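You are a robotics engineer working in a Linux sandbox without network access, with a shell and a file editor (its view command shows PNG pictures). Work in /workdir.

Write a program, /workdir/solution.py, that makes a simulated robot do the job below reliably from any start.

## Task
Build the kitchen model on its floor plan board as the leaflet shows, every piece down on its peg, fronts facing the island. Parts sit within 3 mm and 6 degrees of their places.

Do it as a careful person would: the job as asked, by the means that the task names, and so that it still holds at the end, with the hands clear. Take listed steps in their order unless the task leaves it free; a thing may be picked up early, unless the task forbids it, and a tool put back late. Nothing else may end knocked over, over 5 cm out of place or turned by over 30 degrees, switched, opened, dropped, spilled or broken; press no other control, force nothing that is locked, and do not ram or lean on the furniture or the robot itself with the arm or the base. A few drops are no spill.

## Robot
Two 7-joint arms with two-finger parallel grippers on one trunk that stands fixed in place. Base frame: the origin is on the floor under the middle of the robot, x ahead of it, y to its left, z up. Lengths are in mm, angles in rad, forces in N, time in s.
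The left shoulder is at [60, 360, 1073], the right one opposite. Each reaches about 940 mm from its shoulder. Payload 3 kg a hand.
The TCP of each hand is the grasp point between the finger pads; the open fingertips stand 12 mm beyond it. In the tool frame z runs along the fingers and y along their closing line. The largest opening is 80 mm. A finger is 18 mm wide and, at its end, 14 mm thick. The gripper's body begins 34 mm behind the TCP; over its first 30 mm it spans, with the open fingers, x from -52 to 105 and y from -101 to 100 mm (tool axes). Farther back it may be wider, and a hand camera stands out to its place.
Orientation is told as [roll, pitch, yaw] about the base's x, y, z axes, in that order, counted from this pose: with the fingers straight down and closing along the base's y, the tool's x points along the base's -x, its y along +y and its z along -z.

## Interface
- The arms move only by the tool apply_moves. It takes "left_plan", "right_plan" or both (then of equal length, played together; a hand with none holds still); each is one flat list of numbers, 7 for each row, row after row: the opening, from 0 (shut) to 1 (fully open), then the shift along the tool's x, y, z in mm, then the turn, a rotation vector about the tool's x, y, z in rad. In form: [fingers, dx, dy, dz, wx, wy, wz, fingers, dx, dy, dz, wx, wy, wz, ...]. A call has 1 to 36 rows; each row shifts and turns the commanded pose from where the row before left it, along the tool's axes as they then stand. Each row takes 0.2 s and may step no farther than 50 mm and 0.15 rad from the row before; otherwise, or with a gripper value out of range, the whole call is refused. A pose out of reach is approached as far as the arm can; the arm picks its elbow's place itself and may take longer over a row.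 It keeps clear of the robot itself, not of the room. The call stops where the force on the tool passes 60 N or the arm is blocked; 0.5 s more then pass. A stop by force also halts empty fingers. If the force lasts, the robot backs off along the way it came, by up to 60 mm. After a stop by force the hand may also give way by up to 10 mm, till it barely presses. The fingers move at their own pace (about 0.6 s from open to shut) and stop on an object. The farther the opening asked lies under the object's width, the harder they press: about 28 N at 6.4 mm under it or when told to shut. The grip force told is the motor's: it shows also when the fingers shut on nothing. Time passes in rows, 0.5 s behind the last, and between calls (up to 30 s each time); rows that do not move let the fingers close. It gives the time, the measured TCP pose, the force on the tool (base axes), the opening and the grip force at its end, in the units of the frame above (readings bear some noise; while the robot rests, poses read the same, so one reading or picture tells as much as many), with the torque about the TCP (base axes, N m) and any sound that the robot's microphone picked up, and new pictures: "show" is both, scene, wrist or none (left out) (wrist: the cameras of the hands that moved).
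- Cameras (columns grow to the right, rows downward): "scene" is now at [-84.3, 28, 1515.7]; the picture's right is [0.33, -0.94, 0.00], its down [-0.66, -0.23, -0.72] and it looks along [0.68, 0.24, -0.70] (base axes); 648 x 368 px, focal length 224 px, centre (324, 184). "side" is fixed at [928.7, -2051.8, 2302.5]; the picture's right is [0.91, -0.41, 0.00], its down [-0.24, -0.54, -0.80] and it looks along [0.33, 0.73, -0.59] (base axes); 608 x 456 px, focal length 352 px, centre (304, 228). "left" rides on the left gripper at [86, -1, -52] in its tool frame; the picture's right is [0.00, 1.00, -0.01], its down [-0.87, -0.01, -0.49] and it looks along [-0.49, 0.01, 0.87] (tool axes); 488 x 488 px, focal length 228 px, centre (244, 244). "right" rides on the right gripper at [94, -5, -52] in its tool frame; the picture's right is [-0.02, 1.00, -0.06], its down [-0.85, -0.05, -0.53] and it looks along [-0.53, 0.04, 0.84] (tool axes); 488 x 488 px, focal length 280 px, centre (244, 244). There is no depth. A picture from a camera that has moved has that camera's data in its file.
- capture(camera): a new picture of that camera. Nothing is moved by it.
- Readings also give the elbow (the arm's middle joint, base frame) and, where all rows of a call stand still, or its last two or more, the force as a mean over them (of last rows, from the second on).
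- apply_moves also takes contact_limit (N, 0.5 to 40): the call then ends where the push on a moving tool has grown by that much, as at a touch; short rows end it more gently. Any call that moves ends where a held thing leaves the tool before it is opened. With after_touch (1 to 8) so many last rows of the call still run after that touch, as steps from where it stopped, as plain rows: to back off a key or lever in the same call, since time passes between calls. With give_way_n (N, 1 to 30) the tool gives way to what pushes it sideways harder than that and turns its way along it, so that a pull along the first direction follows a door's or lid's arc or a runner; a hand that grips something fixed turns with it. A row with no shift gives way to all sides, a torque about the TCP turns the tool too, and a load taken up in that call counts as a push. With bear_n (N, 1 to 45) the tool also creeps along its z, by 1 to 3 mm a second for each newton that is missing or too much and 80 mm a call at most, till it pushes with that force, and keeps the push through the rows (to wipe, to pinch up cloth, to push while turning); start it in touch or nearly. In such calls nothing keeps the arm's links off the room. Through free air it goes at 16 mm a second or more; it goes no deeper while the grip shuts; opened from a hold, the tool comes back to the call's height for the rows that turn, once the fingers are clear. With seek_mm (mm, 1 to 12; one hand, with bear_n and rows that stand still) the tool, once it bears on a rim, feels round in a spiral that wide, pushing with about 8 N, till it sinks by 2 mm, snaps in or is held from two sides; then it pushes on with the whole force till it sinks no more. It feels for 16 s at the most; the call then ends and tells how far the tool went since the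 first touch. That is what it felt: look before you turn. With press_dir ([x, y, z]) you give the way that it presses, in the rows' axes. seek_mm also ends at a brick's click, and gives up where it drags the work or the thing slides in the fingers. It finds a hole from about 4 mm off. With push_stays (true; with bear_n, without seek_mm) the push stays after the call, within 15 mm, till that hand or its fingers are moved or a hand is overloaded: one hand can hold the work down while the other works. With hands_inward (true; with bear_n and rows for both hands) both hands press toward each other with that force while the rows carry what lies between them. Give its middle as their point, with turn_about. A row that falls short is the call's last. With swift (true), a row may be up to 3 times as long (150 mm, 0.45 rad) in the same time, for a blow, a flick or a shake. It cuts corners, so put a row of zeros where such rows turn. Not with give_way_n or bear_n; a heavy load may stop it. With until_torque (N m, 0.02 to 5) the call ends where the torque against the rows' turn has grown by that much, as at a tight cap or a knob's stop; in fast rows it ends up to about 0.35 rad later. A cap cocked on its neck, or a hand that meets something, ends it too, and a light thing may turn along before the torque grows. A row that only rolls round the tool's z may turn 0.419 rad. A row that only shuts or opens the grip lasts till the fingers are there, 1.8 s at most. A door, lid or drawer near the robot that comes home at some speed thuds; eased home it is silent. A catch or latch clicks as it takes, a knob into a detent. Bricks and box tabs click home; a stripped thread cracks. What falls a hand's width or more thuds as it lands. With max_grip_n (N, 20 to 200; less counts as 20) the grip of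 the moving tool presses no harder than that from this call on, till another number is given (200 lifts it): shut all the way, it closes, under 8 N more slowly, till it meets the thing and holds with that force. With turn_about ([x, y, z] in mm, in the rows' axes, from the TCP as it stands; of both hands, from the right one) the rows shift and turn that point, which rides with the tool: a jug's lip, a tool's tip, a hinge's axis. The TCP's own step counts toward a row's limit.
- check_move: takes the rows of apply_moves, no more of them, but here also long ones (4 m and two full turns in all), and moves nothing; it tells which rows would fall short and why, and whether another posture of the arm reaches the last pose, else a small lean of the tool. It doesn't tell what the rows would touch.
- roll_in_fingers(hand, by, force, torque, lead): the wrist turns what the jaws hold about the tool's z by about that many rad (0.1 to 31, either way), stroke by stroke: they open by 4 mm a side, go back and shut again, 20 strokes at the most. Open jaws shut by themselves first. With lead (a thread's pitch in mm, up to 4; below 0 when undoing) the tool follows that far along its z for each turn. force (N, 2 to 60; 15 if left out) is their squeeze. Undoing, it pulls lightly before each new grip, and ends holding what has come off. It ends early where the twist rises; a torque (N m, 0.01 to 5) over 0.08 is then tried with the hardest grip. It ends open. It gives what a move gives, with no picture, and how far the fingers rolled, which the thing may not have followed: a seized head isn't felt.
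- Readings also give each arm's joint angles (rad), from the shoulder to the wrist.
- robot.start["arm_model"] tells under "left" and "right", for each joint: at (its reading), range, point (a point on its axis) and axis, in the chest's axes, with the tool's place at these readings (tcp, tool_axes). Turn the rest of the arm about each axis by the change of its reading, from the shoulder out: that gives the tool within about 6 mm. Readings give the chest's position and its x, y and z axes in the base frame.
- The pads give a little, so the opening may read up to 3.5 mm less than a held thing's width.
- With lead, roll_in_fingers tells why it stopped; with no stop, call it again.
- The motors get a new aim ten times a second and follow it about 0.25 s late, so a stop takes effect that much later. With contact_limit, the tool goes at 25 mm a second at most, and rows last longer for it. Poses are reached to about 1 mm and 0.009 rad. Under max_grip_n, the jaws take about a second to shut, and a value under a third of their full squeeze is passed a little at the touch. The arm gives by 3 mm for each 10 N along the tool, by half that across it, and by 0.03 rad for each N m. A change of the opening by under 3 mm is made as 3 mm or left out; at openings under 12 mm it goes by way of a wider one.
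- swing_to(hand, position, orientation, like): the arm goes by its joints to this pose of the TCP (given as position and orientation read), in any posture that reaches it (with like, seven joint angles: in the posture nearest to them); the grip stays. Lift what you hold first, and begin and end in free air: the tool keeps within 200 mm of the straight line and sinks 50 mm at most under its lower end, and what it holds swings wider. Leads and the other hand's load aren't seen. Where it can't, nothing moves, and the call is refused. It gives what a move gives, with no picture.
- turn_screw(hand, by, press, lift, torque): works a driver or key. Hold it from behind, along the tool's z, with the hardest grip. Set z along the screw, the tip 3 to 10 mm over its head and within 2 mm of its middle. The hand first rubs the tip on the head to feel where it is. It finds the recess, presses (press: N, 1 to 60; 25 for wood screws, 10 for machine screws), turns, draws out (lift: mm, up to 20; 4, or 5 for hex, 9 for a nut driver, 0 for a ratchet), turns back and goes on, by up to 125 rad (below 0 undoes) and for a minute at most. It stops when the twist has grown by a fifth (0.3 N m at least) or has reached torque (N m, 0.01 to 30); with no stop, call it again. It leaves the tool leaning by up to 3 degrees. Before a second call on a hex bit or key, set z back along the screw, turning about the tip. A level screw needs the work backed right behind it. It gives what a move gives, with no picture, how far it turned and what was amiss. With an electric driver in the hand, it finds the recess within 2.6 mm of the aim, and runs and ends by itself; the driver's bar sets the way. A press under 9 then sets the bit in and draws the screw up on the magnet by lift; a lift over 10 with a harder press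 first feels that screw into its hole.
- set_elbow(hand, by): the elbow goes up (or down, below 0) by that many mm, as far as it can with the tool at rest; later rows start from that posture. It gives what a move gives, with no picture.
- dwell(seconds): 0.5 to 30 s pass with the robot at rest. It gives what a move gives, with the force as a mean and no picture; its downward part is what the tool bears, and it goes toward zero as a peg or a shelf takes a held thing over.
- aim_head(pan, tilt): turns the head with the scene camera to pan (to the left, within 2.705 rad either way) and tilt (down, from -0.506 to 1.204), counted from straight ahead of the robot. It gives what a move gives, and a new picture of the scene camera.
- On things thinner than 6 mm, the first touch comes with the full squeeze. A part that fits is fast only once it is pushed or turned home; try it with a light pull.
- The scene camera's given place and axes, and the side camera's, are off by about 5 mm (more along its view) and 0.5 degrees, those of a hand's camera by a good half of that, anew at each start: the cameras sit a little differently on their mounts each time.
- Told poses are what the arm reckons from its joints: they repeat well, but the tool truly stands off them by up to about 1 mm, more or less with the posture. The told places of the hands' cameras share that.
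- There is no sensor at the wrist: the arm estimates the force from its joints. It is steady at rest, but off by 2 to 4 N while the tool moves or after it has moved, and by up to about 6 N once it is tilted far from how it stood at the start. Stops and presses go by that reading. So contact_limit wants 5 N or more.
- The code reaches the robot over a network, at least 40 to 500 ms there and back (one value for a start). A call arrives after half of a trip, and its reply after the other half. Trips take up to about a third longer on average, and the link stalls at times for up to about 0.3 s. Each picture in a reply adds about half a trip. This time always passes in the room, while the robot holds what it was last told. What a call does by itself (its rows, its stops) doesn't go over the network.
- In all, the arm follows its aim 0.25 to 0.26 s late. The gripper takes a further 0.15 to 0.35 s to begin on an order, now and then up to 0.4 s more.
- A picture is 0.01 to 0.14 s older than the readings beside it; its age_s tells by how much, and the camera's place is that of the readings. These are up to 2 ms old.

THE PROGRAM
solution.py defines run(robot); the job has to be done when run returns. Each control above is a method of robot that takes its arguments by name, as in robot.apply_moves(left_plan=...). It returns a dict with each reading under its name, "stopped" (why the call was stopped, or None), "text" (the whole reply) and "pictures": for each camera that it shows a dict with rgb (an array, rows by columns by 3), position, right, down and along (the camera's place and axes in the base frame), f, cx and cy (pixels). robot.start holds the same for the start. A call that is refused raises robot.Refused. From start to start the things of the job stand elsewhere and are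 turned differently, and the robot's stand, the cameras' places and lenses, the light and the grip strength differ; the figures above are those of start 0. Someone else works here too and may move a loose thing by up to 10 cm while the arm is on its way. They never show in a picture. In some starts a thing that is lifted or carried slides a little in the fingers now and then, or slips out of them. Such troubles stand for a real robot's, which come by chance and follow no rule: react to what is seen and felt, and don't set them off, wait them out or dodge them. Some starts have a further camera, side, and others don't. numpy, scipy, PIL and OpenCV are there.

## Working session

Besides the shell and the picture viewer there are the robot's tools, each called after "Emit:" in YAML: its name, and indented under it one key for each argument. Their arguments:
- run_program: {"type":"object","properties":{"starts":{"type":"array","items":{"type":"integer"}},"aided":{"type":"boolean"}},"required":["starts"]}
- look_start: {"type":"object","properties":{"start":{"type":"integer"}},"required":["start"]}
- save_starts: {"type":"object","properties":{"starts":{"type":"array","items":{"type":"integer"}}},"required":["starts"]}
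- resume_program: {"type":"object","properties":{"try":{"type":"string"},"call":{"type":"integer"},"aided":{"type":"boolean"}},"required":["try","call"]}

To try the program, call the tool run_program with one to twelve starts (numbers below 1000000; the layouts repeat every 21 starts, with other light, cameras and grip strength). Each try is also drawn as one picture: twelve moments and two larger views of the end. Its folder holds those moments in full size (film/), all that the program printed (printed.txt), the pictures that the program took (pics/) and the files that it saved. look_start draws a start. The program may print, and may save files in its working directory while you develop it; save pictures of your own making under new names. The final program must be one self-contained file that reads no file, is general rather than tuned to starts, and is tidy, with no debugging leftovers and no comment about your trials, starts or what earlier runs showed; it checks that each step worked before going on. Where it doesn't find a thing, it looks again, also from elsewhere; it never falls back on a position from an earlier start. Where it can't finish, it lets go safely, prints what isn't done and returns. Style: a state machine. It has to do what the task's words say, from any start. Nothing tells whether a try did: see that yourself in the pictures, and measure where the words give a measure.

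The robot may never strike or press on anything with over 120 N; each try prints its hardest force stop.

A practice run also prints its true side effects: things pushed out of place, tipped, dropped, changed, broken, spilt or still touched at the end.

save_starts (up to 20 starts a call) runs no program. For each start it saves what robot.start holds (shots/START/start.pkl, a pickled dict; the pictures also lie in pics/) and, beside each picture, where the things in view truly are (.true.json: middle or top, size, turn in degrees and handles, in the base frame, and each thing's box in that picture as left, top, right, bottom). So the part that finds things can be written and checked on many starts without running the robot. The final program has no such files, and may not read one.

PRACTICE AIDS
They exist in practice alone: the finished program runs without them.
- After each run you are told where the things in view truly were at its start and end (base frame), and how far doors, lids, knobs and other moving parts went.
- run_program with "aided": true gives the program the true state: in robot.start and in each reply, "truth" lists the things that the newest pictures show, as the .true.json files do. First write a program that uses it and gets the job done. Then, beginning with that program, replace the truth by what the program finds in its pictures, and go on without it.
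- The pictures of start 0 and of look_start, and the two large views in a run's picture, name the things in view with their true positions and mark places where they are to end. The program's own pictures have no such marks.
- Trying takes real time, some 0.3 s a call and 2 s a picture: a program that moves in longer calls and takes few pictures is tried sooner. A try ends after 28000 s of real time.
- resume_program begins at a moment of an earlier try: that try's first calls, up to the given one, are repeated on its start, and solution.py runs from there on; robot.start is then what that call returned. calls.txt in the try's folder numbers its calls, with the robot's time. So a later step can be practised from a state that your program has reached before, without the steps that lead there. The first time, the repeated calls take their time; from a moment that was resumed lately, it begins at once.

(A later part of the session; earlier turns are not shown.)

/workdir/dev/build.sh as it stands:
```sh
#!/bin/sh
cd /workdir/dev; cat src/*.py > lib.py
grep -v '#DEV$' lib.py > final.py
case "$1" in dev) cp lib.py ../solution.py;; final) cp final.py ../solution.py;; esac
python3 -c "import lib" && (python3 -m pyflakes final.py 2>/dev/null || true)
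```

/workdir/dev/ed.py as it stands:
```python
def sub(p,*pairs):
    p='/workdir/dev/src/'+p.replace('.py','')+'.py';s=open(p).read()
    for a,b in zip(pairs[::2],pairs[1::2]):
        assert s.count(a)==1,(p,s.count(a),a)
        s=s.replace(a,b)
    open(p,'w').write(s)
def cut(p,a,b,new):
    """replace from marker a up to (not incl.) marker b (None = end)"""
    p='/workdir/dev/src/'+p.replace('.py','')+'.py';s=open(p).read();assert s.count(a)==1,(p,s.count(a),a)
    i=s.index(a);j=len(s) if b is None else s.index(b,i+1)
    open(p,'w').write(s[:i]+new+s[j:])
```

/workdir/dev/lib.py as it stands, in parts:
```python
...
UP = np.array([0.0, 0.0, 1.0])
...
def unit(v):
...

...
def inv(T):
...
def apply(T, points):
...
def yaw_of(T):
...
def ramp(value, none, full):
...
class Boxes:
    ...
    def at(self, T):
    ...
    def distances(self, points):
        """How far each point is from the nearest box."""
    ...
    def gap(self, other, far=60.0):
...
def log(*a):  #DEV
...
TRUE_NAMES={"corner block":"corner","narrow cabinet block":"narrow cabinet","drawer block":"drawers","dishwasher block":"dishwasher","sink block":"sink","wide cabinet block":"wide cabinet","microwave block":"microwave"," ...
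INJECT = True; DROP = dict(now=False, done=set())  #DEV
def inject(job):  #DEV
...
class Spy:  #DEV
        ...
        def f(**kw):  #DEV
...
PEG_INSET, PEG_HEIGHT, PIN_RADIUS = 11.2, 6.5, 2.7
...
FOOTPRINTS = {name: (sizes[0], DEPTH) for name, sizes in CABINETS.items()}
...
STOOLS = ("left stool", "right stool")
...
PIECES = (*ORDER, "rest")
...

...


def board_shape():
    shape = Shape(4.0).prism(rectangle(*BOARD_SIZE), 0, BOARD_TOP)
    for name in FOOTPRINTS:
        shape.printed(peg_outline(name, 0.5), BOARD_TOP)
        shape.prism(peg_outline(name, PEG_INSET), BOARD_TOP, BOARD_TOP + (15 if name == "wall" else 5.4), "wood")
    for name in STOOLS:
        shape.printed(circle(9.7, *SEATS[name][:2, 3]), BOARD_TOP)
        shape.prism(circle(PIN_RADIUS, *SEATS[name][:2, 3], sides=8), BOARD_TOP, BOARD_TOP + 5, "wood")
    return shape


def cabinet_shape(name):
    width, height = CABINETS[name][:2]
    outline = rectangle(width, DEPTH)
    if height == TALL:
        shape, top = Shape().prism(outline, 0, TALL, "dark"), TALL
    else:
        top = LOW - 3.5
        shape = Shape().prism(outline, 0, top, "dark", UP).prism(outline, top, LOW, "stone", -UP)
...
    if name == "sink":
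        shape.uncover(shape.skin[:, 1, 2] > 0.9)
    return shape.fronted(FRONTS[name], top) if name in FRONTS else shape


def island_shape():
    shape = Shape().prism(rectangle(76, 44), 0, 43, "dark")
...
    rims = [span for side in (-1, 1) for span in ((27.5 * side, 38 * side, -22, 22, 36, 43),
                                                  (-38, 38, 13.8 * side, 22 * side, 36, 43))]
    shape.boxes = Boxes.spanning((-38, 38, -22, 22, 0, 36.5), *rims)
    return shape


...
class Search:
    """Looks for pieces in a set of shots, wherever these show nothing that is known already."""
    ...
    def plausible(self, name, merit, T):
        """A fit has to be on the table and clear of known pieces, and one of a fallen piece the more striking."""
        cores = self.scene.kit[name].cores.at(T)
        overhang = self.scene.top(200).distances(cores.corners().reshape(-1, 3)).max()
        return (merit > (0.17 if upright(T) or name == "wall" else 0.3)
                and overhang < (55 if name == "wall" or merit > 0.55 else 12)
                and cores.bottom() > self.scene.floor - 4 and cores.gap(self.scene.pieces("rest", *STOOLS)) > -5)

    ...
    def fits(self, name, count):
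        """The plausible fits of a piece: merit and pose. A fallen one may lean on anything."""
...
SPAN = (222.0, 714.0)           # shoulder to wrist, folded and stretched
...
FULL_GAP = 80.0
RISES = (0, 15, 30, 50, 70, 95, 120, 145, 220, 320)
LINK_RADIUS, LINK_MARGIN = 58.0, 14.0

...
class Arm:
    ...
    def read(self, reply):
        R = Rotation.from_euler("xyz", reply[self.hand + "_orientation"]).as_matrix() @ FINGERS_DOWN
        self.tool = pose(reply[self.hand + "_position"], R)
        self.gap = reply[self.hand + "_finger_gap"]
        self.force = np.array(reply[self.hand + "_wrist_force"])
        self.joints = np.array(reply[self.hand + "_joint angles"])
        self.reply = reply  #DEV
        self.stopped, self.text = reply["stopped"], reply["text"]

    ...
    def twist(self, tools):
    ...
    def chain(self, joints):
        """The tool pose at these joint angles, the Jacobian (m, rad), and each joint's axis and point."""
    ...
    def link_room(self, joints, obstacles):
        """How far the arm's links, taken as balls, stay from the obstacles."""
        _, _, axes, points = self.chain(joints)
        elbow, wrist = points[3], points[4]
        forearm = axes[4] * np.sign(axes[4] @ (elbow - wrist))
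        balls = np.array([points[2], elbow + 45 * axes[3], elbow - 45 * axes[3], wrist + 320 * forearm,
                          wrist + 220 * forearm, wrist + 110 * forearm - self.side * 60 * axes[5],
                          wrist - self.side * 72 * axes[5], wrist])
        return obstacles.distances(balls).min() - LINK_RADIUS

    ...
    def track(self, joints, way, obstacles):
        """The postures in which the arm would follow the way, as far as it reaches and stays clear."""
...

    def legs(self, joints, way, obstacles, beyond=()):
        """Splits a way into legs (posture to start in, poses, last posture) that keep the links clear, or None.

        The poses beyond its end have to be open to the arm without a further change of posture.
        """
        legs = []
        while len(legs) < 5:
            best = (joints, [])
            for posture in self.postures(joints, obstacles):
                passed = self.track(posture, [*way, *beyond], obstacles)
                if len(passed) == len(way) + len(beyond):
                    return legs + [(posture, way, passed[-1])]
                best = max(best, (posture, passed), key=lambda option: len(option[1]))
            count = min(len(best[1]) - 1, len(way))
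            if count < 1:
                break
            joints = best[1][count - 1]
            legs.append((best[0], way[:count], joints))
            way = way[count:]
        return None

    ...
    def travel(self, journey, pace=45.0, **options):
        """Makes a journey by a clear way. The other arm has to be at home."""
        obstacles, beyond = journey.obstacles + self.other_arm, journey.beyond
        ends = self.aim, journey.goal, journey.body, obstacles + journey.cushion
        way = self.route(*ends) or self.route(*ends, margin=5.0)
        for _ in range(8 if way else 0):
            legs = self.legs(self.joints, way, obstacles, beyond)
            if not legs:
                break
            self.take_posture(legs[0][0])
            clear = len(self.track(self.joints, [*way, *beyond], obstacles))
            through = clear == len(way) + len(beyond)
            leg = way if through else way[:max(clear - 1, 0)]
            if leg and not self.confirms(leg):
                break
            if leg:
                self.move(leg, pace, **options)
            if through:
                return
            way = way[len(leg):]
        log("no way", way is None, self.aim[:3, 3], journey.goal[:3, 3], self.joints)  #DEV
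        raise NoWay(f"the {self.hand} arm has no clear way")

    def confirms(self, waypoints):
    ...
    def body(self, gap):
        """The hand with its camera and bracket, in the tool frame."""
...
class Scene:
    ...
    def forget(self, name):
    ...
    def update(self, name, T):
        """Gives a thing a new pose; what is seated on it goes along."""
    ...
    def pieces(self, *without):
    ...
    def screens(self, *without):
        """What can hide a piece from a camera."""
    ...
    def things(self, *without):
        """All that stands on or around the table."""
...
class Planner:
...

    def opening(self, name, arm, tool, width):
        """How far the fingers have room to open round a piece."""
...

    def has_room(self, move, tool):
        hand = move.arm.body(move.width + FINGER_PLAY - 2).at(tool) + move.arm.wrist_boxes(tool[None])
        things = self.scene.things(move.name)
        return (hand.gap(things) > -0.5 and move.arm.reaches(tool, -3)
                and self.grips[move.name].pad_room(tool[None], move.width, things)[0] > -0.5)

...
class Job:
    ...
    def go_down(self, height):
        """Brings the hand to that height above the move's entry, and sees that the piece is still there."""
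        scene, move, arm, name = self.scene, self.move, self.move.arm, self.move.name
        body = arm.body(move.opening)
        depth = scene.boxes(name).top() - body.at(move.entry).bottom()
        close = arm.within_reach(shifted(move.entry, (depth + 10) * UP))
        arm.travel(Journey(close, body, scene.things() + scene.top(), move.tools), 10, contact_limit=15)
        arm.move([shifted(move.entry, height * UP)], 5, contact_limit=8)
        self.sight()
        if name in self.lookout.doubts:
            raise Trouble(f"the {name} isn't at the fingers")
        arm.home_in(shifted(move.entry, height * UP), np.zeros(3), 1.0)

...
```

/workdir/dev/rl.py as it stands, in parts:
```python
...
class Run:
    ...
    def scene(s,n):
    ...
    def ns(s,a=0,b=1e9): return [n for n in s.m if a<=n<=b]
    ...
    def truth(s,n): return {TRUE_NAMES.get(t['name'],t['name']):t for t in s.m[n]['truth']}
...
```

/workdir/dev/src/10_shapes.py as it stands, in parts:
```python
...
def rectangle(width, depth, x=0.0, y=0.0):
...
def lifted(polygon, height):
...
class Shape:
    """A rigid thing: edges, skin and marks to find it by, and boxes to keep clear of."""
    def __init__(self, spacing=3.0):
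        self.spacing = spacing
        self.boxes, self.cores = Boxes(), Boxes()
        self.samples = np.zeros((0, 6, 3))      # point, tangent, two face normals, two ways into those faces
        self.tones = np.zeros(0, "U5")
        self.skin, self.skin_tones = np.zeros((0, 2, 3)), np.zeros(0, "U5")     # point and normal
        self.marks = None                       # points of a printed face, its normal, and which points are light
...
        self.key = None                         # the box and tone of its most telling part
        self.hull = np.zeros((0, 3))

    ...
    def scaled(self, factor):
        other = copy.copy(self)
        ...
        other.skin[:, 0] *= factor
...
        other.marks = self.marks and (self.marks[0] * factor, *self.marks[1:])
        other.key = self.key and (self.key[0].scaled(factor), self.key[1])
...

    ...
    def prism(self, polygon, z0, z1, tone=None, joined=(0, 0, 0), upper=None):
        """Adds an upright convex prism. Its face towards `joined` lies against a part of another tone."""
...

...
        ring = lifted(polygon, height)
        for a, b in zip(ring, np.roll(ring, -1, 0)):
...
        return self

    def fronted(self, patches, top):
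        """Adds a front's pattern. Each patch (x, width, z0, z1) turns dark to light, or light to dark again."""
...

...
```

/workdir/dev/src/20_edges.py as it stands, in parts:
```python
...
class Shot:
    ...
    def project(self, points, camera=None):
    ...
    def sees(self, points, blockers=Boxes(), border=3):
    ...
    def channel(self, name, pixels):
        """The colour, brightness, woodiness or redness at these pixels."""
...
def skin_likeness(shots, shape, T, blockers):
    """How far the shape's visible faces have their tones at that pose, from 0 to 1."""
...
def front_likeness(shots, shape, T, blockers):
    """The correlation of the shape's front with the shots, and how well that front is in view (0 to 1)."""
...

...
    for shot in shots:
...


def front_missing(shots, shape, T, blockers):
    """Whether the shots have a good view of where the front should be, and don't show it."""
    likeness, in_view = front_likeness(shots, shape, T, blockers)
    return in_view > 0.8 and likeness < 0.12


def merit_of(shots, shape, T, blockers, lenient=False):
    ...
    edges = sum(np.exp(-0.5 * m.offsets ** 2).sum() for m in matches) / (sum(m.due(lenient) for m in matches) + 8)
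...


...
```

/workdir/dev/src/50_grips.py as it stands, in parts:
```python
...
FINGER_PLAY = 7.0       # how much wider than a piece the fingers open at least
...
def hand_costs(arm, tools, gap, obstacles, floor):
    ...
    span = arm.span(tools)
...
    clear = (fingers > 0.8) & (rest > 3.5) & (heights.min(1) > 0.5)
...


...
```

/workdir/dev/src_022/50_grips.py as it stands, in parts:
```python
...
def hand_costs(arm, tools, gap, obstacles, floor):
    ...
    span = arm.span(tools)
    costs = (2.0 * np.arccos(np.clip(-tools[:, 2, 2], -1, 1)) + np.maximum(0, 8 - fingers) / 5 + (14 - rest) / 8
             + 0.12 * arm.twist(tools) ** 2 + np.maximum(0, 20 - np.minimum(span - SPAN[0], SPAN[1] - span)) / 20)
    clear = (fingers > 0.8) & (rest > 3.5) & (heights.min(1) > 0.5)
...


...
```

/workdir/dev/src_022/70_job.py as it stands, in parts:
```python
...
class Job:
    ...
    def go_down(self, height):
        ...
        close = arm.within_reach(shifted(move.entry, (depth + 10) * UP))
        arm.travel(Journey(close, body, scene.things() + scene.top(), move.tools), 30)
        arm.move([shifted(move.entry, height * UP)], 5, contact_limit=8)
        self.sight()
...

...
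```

```bash
cd /workdir/dev && python3 - <<'EOF'
from ed import *
sub('10_shapes',
"""        self.key = None                         # the box""",
"""        self.hollows = np.zeros((0, 4, 3))      # a point on a hollow's rim, one on its wall, and their normals
        self.key = None                         # the box""",
"""        other.marks = self.marks and""",
"""        other.hollows = self.hollows * [[factor], [factor], [1], [1]]
        other.marks = self.marks and""",
"""    def fronted(self, patches, top):""",
'''    def hollowed(self, polygon, height, normal):
        """Adds the rim of a hollow in the level face that has that normal."""
        ring = lifted(polygon, height)
        for a, b in zip(ring, np.roll(ring, -1, 0)):
            inward = unit(np.cross(UP, b - a))
            rows = [[point - 2 * inward, point - 2.5 * normal, normal, inward] for point in np.linspace(a, b, 9)[1:-1]]
            self.hollows = np.concatenate([self.hollows, rows])
        return self

    def fronted(self, patches, top):''')
sub('15_model',
"""    if name == "sink":
        shape.uncover""",
"""    shape.hollowed(socket_outline(name), 0, -UP)
    if name == "sink":
        shape.uncover""",
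"""def board_shape():""",
"""def socket_outline(name):
    return rectangle(*np.subtract(FOOTPRINTS[name], PEG_INSET - 1))


def board_shape():""",
"""    shape = Shape().prism(rectangle(76, 44), 0, 43, "dark")
""",
"""    shape = Shape().prism(rectangle(76, 44), 0, 43, "dark")
    shape.hollowed(socket_outline("island"), 0, -UP).hollowed(rectangle(55, 27.6), 43, UP)
""")
sub('20_edges',
"""def front_missing(""",
'''def hollow_likeness(shots, shape, T, blockers):
    """How far the walls of the shape's hollows are darker than their rims, and how well they are in view (0 to 1)."""
    shades = [[]]
    for shot in shots:
        rays = unit(apply(inv(T), shot.eye) - shape.hollows[:, 0])
        rows = shape.hollows[np.einsum("nfi,ni->nf", shape.hollows[:, 2:], rays).min(1) > 0.3]
        if len(rows):
            rim, wall = apply(T, rows[:, 0]), apply(T, rows[:, 1])
            light, dark = (shot.channel("grey", shot.project(points)) / shot.white.mean() + 0.05 for points in (rim, wall))
            shades.append(ramp(light / dark, 1.06, 1.3)[shot.sees(rim, blockers)])
    shades = np.concatenate(shades)
    return shades.sum() / max(len(shades), 1), min(1.0, len(shades) / 20)


def front_missing(''',
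"""    likeness, in_view = front_likeness(shots, shape, T, blockers)
    return edges * ramp(skin_likeness(shots, shape, T, blockers), 0.3, 0.85) * (
        1 + 0.7 * in_view * (min(likeness, 0.8) - 0.5))""",
"""    signs = [sign(shots, shape, T, blockers) for sign in (front_likeness, hollow_likeness)]
    return edges * ramp(skin_likeness(shots, shape, T, blockers), 0.3, 0.85) * np.prod(
        [1 + 0.7 * in_view * (min(likeness, 0.8) - 0.5) for likeness, in_view in signs])""")
cut('65_plan','    def opening(self','    def has_room','''    def opening(self, name, arm, tool, width):
        """How far the fingers have room to open round a piece."""
        gaps = np.minimum(FULL_GAP, width + FINGER_PLAY + np.arange(11))
        rooms = np.array([arm.body(gap)[:4].at(tool).gap(self.scene.things(name)) for gap in gaps])
        return gaps[np.minimum.accumulate(rooms > np.minimum(rooms[0] - 0.3, (gaps - width) / 2))].max()

''')
sub('50_grips',"""np.maximum(0, 8 - fingers) / 5 + (14 - rest) / 8
""","""np.interp(fingers, (1, 2.5, 8), (3, 1.1, 0))
             + (14 - rest) / 8""",
"""             + (14 - rest) / 8             + 0.12""","""             + (14 - rest) / 8 + 0.12""")
sub('70_job',"move.tools), 30)\n","move.tools), 10, contact_limit=15)\n")
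EOF
grep -n -B1 -A3 "np.interp(fingers" src/50_grips.py; sh build.sh; cat > t42.py <<'EOF'
from rl import *
import time
CASES=[('022_start58',580,['island']),('022_start58',620,['island']),('022_start58',468,['island']),('022_start57',595,['island']),('022_start57',892,['island']),('022_start57',968,['island']),('022_start52',455,['island']),('022_start52',497,['island']),
('020_start43',189,['narrow cabinet']),('020_start47',586,['fridge']),('020_start49',269,['corner','narrow cabinet']),('020_start48',227,['drawers']),('022_start53',490,['pantry'])]
for run,n,names in CASES[int(sys.argv[1])::2]:
    R=Run(run);ns=R.ns(n)[:6];S=R.scene(ns[-1]);shots=[R.shot(k) for k in ns]
    for k in names: S.forget(k)
    tr={}
    for k in R.ns(n)[:14][::-1]: tr.update(R.truth(k))
    se=Search(shots,S,True)
    for k in names:
        print(run,n,k,tr[k]['centre'],tr[k]['tilt'],tr[k]['yaw']);t=time.time()
        se.plausible2=se.plausible;se.plausible=lambda *a:True
        for m,T in sorted(se.fits(k,len(names)+1),key=lambda f:-f[0])[:3]:
            print('    ',round(m,2),(apply(T,S.kit[k].middle)-tr[k]['centre']).round(1),round(np.degrees(np.arccos(np.clip(T[2,2],-1,1)))),round(np.degrees(yaw_of(T))),np.round(hollow_likeness(shots,S.kit[k],T,S.screens()),2),se.plausible2(k,m,T))
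        se.plausible=se.plausible2
EOF
(OMP_NUM_THREADS=1 python3 t42.py 0 > /tmp/a.txt 2>&1 & OMP_NUM_THREADS=1 python3 t42.py 1 > /tmp/b.txt 2>&1; wait); cat /tmp/a.txt /tmp/b.txt | grep -v lump
```

```text
66-    span = arm.span(tools)
67:    costs = (2.0 * np.arccos(np.clip(-tools[:, 2, 2], -1, 1)) + np.interp(fingers, (1, 2.5, 8), (3, 1.1, 0))
68-             + (14 - rest) / 8 + 0.12 * arm.twist(tools) ** 2 + np.maximum(0, 20 - np.minimum(span - SPAN[0], SPAN[1] - span)) / 20)
69-    clear = (fingers > 0.8) & (rest > 3.5) & (heights.min(1) > 0.5)
70-    return np.where(clear & (tools[:, 2, 2] < -0.25) & arm.reaches(tools), costs, np.inf)
022_start58 580 island [640.0, -146.0, 766.0] 0 -120.0
     1.04 [ 0.6  0.4 -0.9] 1 60 [1. 1.] True
     1.03 [0.6 0.5 0. ] 0 60 [1. 1.] True
     0.67 [0.6 0.5 0. ] 180 60 [0.2 1. ] True
022_start58 468 island [567.0, -13.0, 774.0] 14 -169.0
     1.04 [ 0.8 -0.3 -1.1] 14 -169 [0.98 1.  ] True
     0.42 [ 0.5 -4.1 -8. ] 180 11 [0.62 1.  ] True
     0.35 [ 1.1 -5.3 -8. ] 0 8 [0.47 1.  ] True
022_start57 892 island [405.0, 26.0, 760.0] 180 120.0
     1.12 [ 0.1  0.3 -0.5] 180 120 [1. 1.] True
     1.11 [ 0.1  0.4 -0. ] 180 120 [1. 1.] True
     0.71 [ 0.1  0.4 -0. ] 0 120 [0.18 1.  ] True
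022_start52 455 island [559.0, -89.0, 770.0] 13 115.0
     1.03 [ 0.3 -0.2 -1.3] 13 116 [0.98 1.  ] False
     1.03 [ 0.4 -0.3 -1.3] 13 -64 [0.98 1.  ] False
     0.54 [ 2.7  1.1 -4.7] 0 115 [0.6 1. ] False
020_start43 189 narrow cabinet [628.0, -178.0, 770.0] 90 98.0
     1.08 [-0.4 -0.7 -0.6] 90 98 [0.91 1.  ] True
     0.47 [-1.9  1.1 -5.6] 90 94 [0.99 1.  ] False
     0.44 [-1.8 -0.6 -1.3] 90 14 [0.9 0.5] False
020_start49 269 corner [534.0, 237.0, 781.0] 15 15.0
     0.72 [ 0.1  1.2 -0.6] 15 -165 [0. 0.] True
     0.62 [39.6 25.7  3.7] 28 18 [0. 0.] True
     0.35 [-5.  -0.4 -2.2] 0 17 [0. 0.] True
020_start49 269 narrow cabinet [571.0, 261.0, 785.0] 29 18.0
     0.9 [-0.2  0.8 -0.3] 29 18 [0. 0.] True
     0.9 [-0.2  0.8 -0.3] 29 18 [0. 0.] True
     0.21 [-42.6 -26.1  -6.2] 0 -77 [0. 0.] True
022_start53 490 pantry [531.0, 301.0, 754.0] 90 -171.0
     0.75 [ 1.3  0.3 -0.6] 90 97 [0.76 1.  ] True
     0.75 [ 1.3  0.3 -0.6] 90 97 [0.76 1.  ] True
     0.72 [1.2 0.2 0.1] 90 10 [0.77 1.  ] True
022_start58 620 island [640.0, -147.0, 766.0] 0 -120.0
     1.07 [ 0.   0.5 -1. ] 0 -120 [1. 1.] True
     1.06 [0.1 0.7 0. ] 0 60 [1. 1.] True
     0.72 [0.1 0.6 0.5] 90 60 [0.26 1.  ] True
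022_start57 595 island [402.0, -95.0, 761.0] 90 -9.0
     1.14 [ 0.2 -0.  -1.4] 90 -9 [0.97 1.  ] True
     1.09 [ 0.2  0.2 -0.5] 90 171 [0.97 1.  ] True
     0.62 [ 0.2  0.2 -1. ] 0 171 [0.09 1.  ] True
022_start57 968 island [387.0, -130.0, 778.0] 90 90.0
     1.11 [-0.4 -0.7 -0.8] 90 69 [1. 1.] True
     1.11 [-0.5 -0.8 -0.4] 90 -90 [1. 1.] True
022_start52 497 island [559.0, -88.0, 766.0] 90 114.0
     1.03 [-0.  -0.3 -1.2] 90 115 [0.98 0.85] False
     1.0 [-0.  -0.2 -0.2] 90 114 [0.95 0.85] False
     0.55 [-0.3 -0.4 -0.7] 180 114 [0.04 1.  ] False
020_start47 586 fridge [630.0, 217.0, 755.0] 87 -164.0
     0.81 [ 0.3  0.1 -0.9] 87 -164 [0.93 1.  ] True
     0.79 [ 0.6 -0.1 -2. ] 86 16 [1. 1.] True
     0.43 [ 5.2 -1.8 -7.5] 90 17 [0.7 1. ] True
020_start48 227 drawers [438.0, 587.0, 745.0] 90 27.0
     1.02 [ 0.  1. -1.] 89 85 [0.99 0.7 ] True
     0.64 [ 1.1 -0.8  2.1] 90 134 [1.  0.7] True
     0.64 [-2.5 -1.8 -0. ] 90 -136 [0. 0.] True
```

```bash
cd /workdir/dev && python3 - <<'EOF'
from ed import *
sub('35_hunt','cores.gap(self.scene.pieces("rest", *STOOLS)) > -5)','cores.gap(self.scene.pieces(*PIECES[-5:])) > -5)')
sub('50_grips',"""             + (14 - rest) / 8 + 0.12 * arm.twist(tools) ** 2 + np.maximum(0, 20 - np.minimum(span - SPAN[0], SPAN[1] - span)) / 20)""",
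"""             + (14 - rest) / 8 + 0.12 * arm.twist(tools) ** 2 + ramp(np.minimum(span - SPAN[0], SPAN[1] - span), 20, 0))""")
sub('40_arm',
"LINK_RADIUS, LINK_MARGIN = 58.0, 14.0","LINK_RADII, LINK_MARGIN = np.array([66, 74, 74, 70, 64, 58, 58, 58]), 14.0",
"return obstacles.distances(balls).min() - LINK_RADIUS","return (obstacles.distances(balls) - LINK_RADII).min()",
"""    def legs(self, joints,""",
'''    def sure_steps(self, postures, obstacles):
        """How many of the postures ahead stay clear even if the elbow wanders farther than is reckoned."""
        elbow = self.chain(self.joints)[3][3]
        for i, joints in enumerate(postures):
            drift = min(50, 0.4 * np.linalg.norm(self.chain(joints)[3][3] - elbow))
            if 5 < i < len(postures) - 2 and self.link_room(joints, obstacles) < drift:
                return i
        return len(postures)

    def legs(self, joints,''',
"""        for _ in range(8 if way else 0):""","""        for _ in range(16 if way else 0):""",
"""            clear = len(self.track(self.joints, [*way, *beyond], obstacles))
            through = clear == len(way) + len(beyond)
            leg = way if through else way[:max(clear - 1, 0)]
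""","""            passed = self.track(self.joints, [*way, *beyond], obstacles)
            through = len(passed) == len(way) + len(beyond)
            leg = way[:self.sure_steps(passed[:min(len(way), len(passed) - (not through))], obstacles)]
""",
"""            if through:
                return
            way = way[len(leg):]
""","""            way = way[len(leg):]
            if through and not way:
                return
""",
"""        self.stopped, self.text = reply["stopped"], reply["text"]""",
"""        self.stopped = reply["stopped"]
        self.text = reply["text"]  #DEV
        if "leant" in self.text: log("LEANT", [l for l in self.text.split("\\n") if "leant" in l], self.joints, self.tool[:3, 3])  #DEV""")
sub('01_dev','INJECT = True','INJECT = False')
EOF
grep -n "\.text" src/*.py | grep -v DEV; sed -i 's/^CASES=\[/CASES=[("022_start52",497,["island"]),0,("022_start52",455,["island"])];X=[/' t42.py; sh build.sh; python3 t42.py 0 | grep -v lump; cat par.sh; time sh par.sh t11.py 200 | cut -c1-200 | tail -30
```

```text
022_start52 497 island [559.0, -88.0, 766.0] 90 114.0
     1.03 [-0.  -0.3 -1.2] 90 115 [0.98 0.85] True
     1.0 [-0.  -0.2 -0.2] 90 114 [0.95 0.85] True
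     0.55 [-0.3 -0.4 -0.7] 180 114 [0.04 1.  ] True
022_start52 455 island [559.0, -89.0, 770.0] 13 115.0
     1.03 [ 0.3 -0.2 -1.3] 13 116 [0.98 1.  ] True
     1.03 [ 0.4 -0.3 -1.3] 13 -64 [0.98 1.  ] True
     0.54 [ 2.7  1.1 -4.7] 0 115 [0.6 1. ] True
#!/bin/sh
export OMP_NUM_THREADS=1 OPENBLAS_NUM_THREADS=1
(timeout 570 python3 $1 1 2 3 4 5 6 7 8 9 10 > /tmp/a.txt 2>&1 &  timeout 570 python3 $1 12 13 14 15 16 17 18 19 20 21 > /tmp/b.txt 2>&1; wait); cat /tmp/a.txt /tmp/b.txt | grep -v '^  File "/nix' | cut -c1-${2:-400}
1 26 41 x x corn dish oven<sin wide micr<wal frid<wal SLIDE wall~ pant<wal wall~ {'swings': 25, ('visit', True): 24} {7: 4, 3: 6, 2: 3, 1: 14}
2 23 12 micr<nar pant<nar draw sink left<wal hob {'swings': 9, ('visit', True): 24} {4: 24}
3 21 15 frid<cor narr sink oven {'swings': 5, ('visit', True): 24} {1: 2, 3: 2, 7: 1}
4 22 23 oven<nar draw~<nar narr frid<wid slab {'swings': 28, ('visit', True): 24} {4: 51, 1: 9, 2: 2, 3: 4}
5 27 27 dish oven<wal pant<wal SLIDE wall~ frid<wal wall~ micr slab<pan hob {'swings': 9, ('visit', True): 24} {}
6 20 17 draw micr slab {'swings': 16, ('visit', True): 24} {1: 6, 4: 10, 6: 4, 3: 1}
7 19 8 pant<nar micr {'swings': 5, ('visit', True): 24} {1: 2, 7: 2}
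8 23 15 corn draw oven<wal SLIDE wall~ hob {'swings': 16, ('visit', True): 24} {1: 4, 7: 17, 2: 3, 6: 7, 3: 2, 5: 6}
9 22 17 narr dish bowl<wal frid oven {'swings': 25, ('visit', True): 24} {2: 14, 1: 6, 3: 6}
10 18 11 draw wall~ {'swings': 22, ('visit', True): 24} {7: 1, 1: 6, 2: 2, 3: 16}
12 21 18 narr draw sink oven x x x x {'swings': 13, ('visit', True): 24} {7: 26, 1: 7, 3: 22}
13 22 19 pant<cor sink hob<wal SLIDE wall~ {'swings': 25, ('visit', True): 24} {1: 6, 7: 30, 2: 5, 3: 4}
14 25 21 oven<cor narr frid<wal SLIDE wall~ wall micr pant {'swings': 9, ('visit', True): 24} {1: 6, 4: 13}
15 21 14 narr draw wide slab {'swings': 31, ('visit', True): 24, ('visit', False): 1, 'limit': 1} {2: 8, 7: 16, 1: 14, 3: 28}
16 20 13 narr draw dish {'swings': 16, ('visit', True): 24} {1: 6, 7: 1, 2: 2}
17 18 10 pant {'swings': 26, ('visit', True): 23} {7: 1, 1: 7, 4: 30, 2: 9, 3: 7}
18 22 13 micr<cor draw wall~ oven pant hob {'swings': 11, ('visit', True): 24} {1: 8}
19 23 14 corn oven<nar draw sink micr<wid wall~ pant {'swings': 8, ('visit', True): 24} {1: 6}
20 21 23 x x isla<wal SLIDE wall~ frid {'swings': 21, ('visit', True): 24} {1: 10, 6: 10, 5: 2, 7: 20, 3: 4, 2: 7}
21 24 25 sink micr<wal oven<wal pant<wal SLIDE wall~ frid {'swings': 15, ('visit', True): 24} {4: 2, 2: 2, 6: 2}
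real	3m13.236s
user	6m6.741s
sys	0m1.963s
```

```bash
cd /workdir/dev; sh build.sh dev; cp -r src src_024; grep -n "^INJECT" ../solution.py | cut -c1-40; df -h /workdir | tail -1
```

```text
205:INJECT = False; DROP = dict(now=Fals
/dev/vda        252G  7.9G   74G  10% /
```

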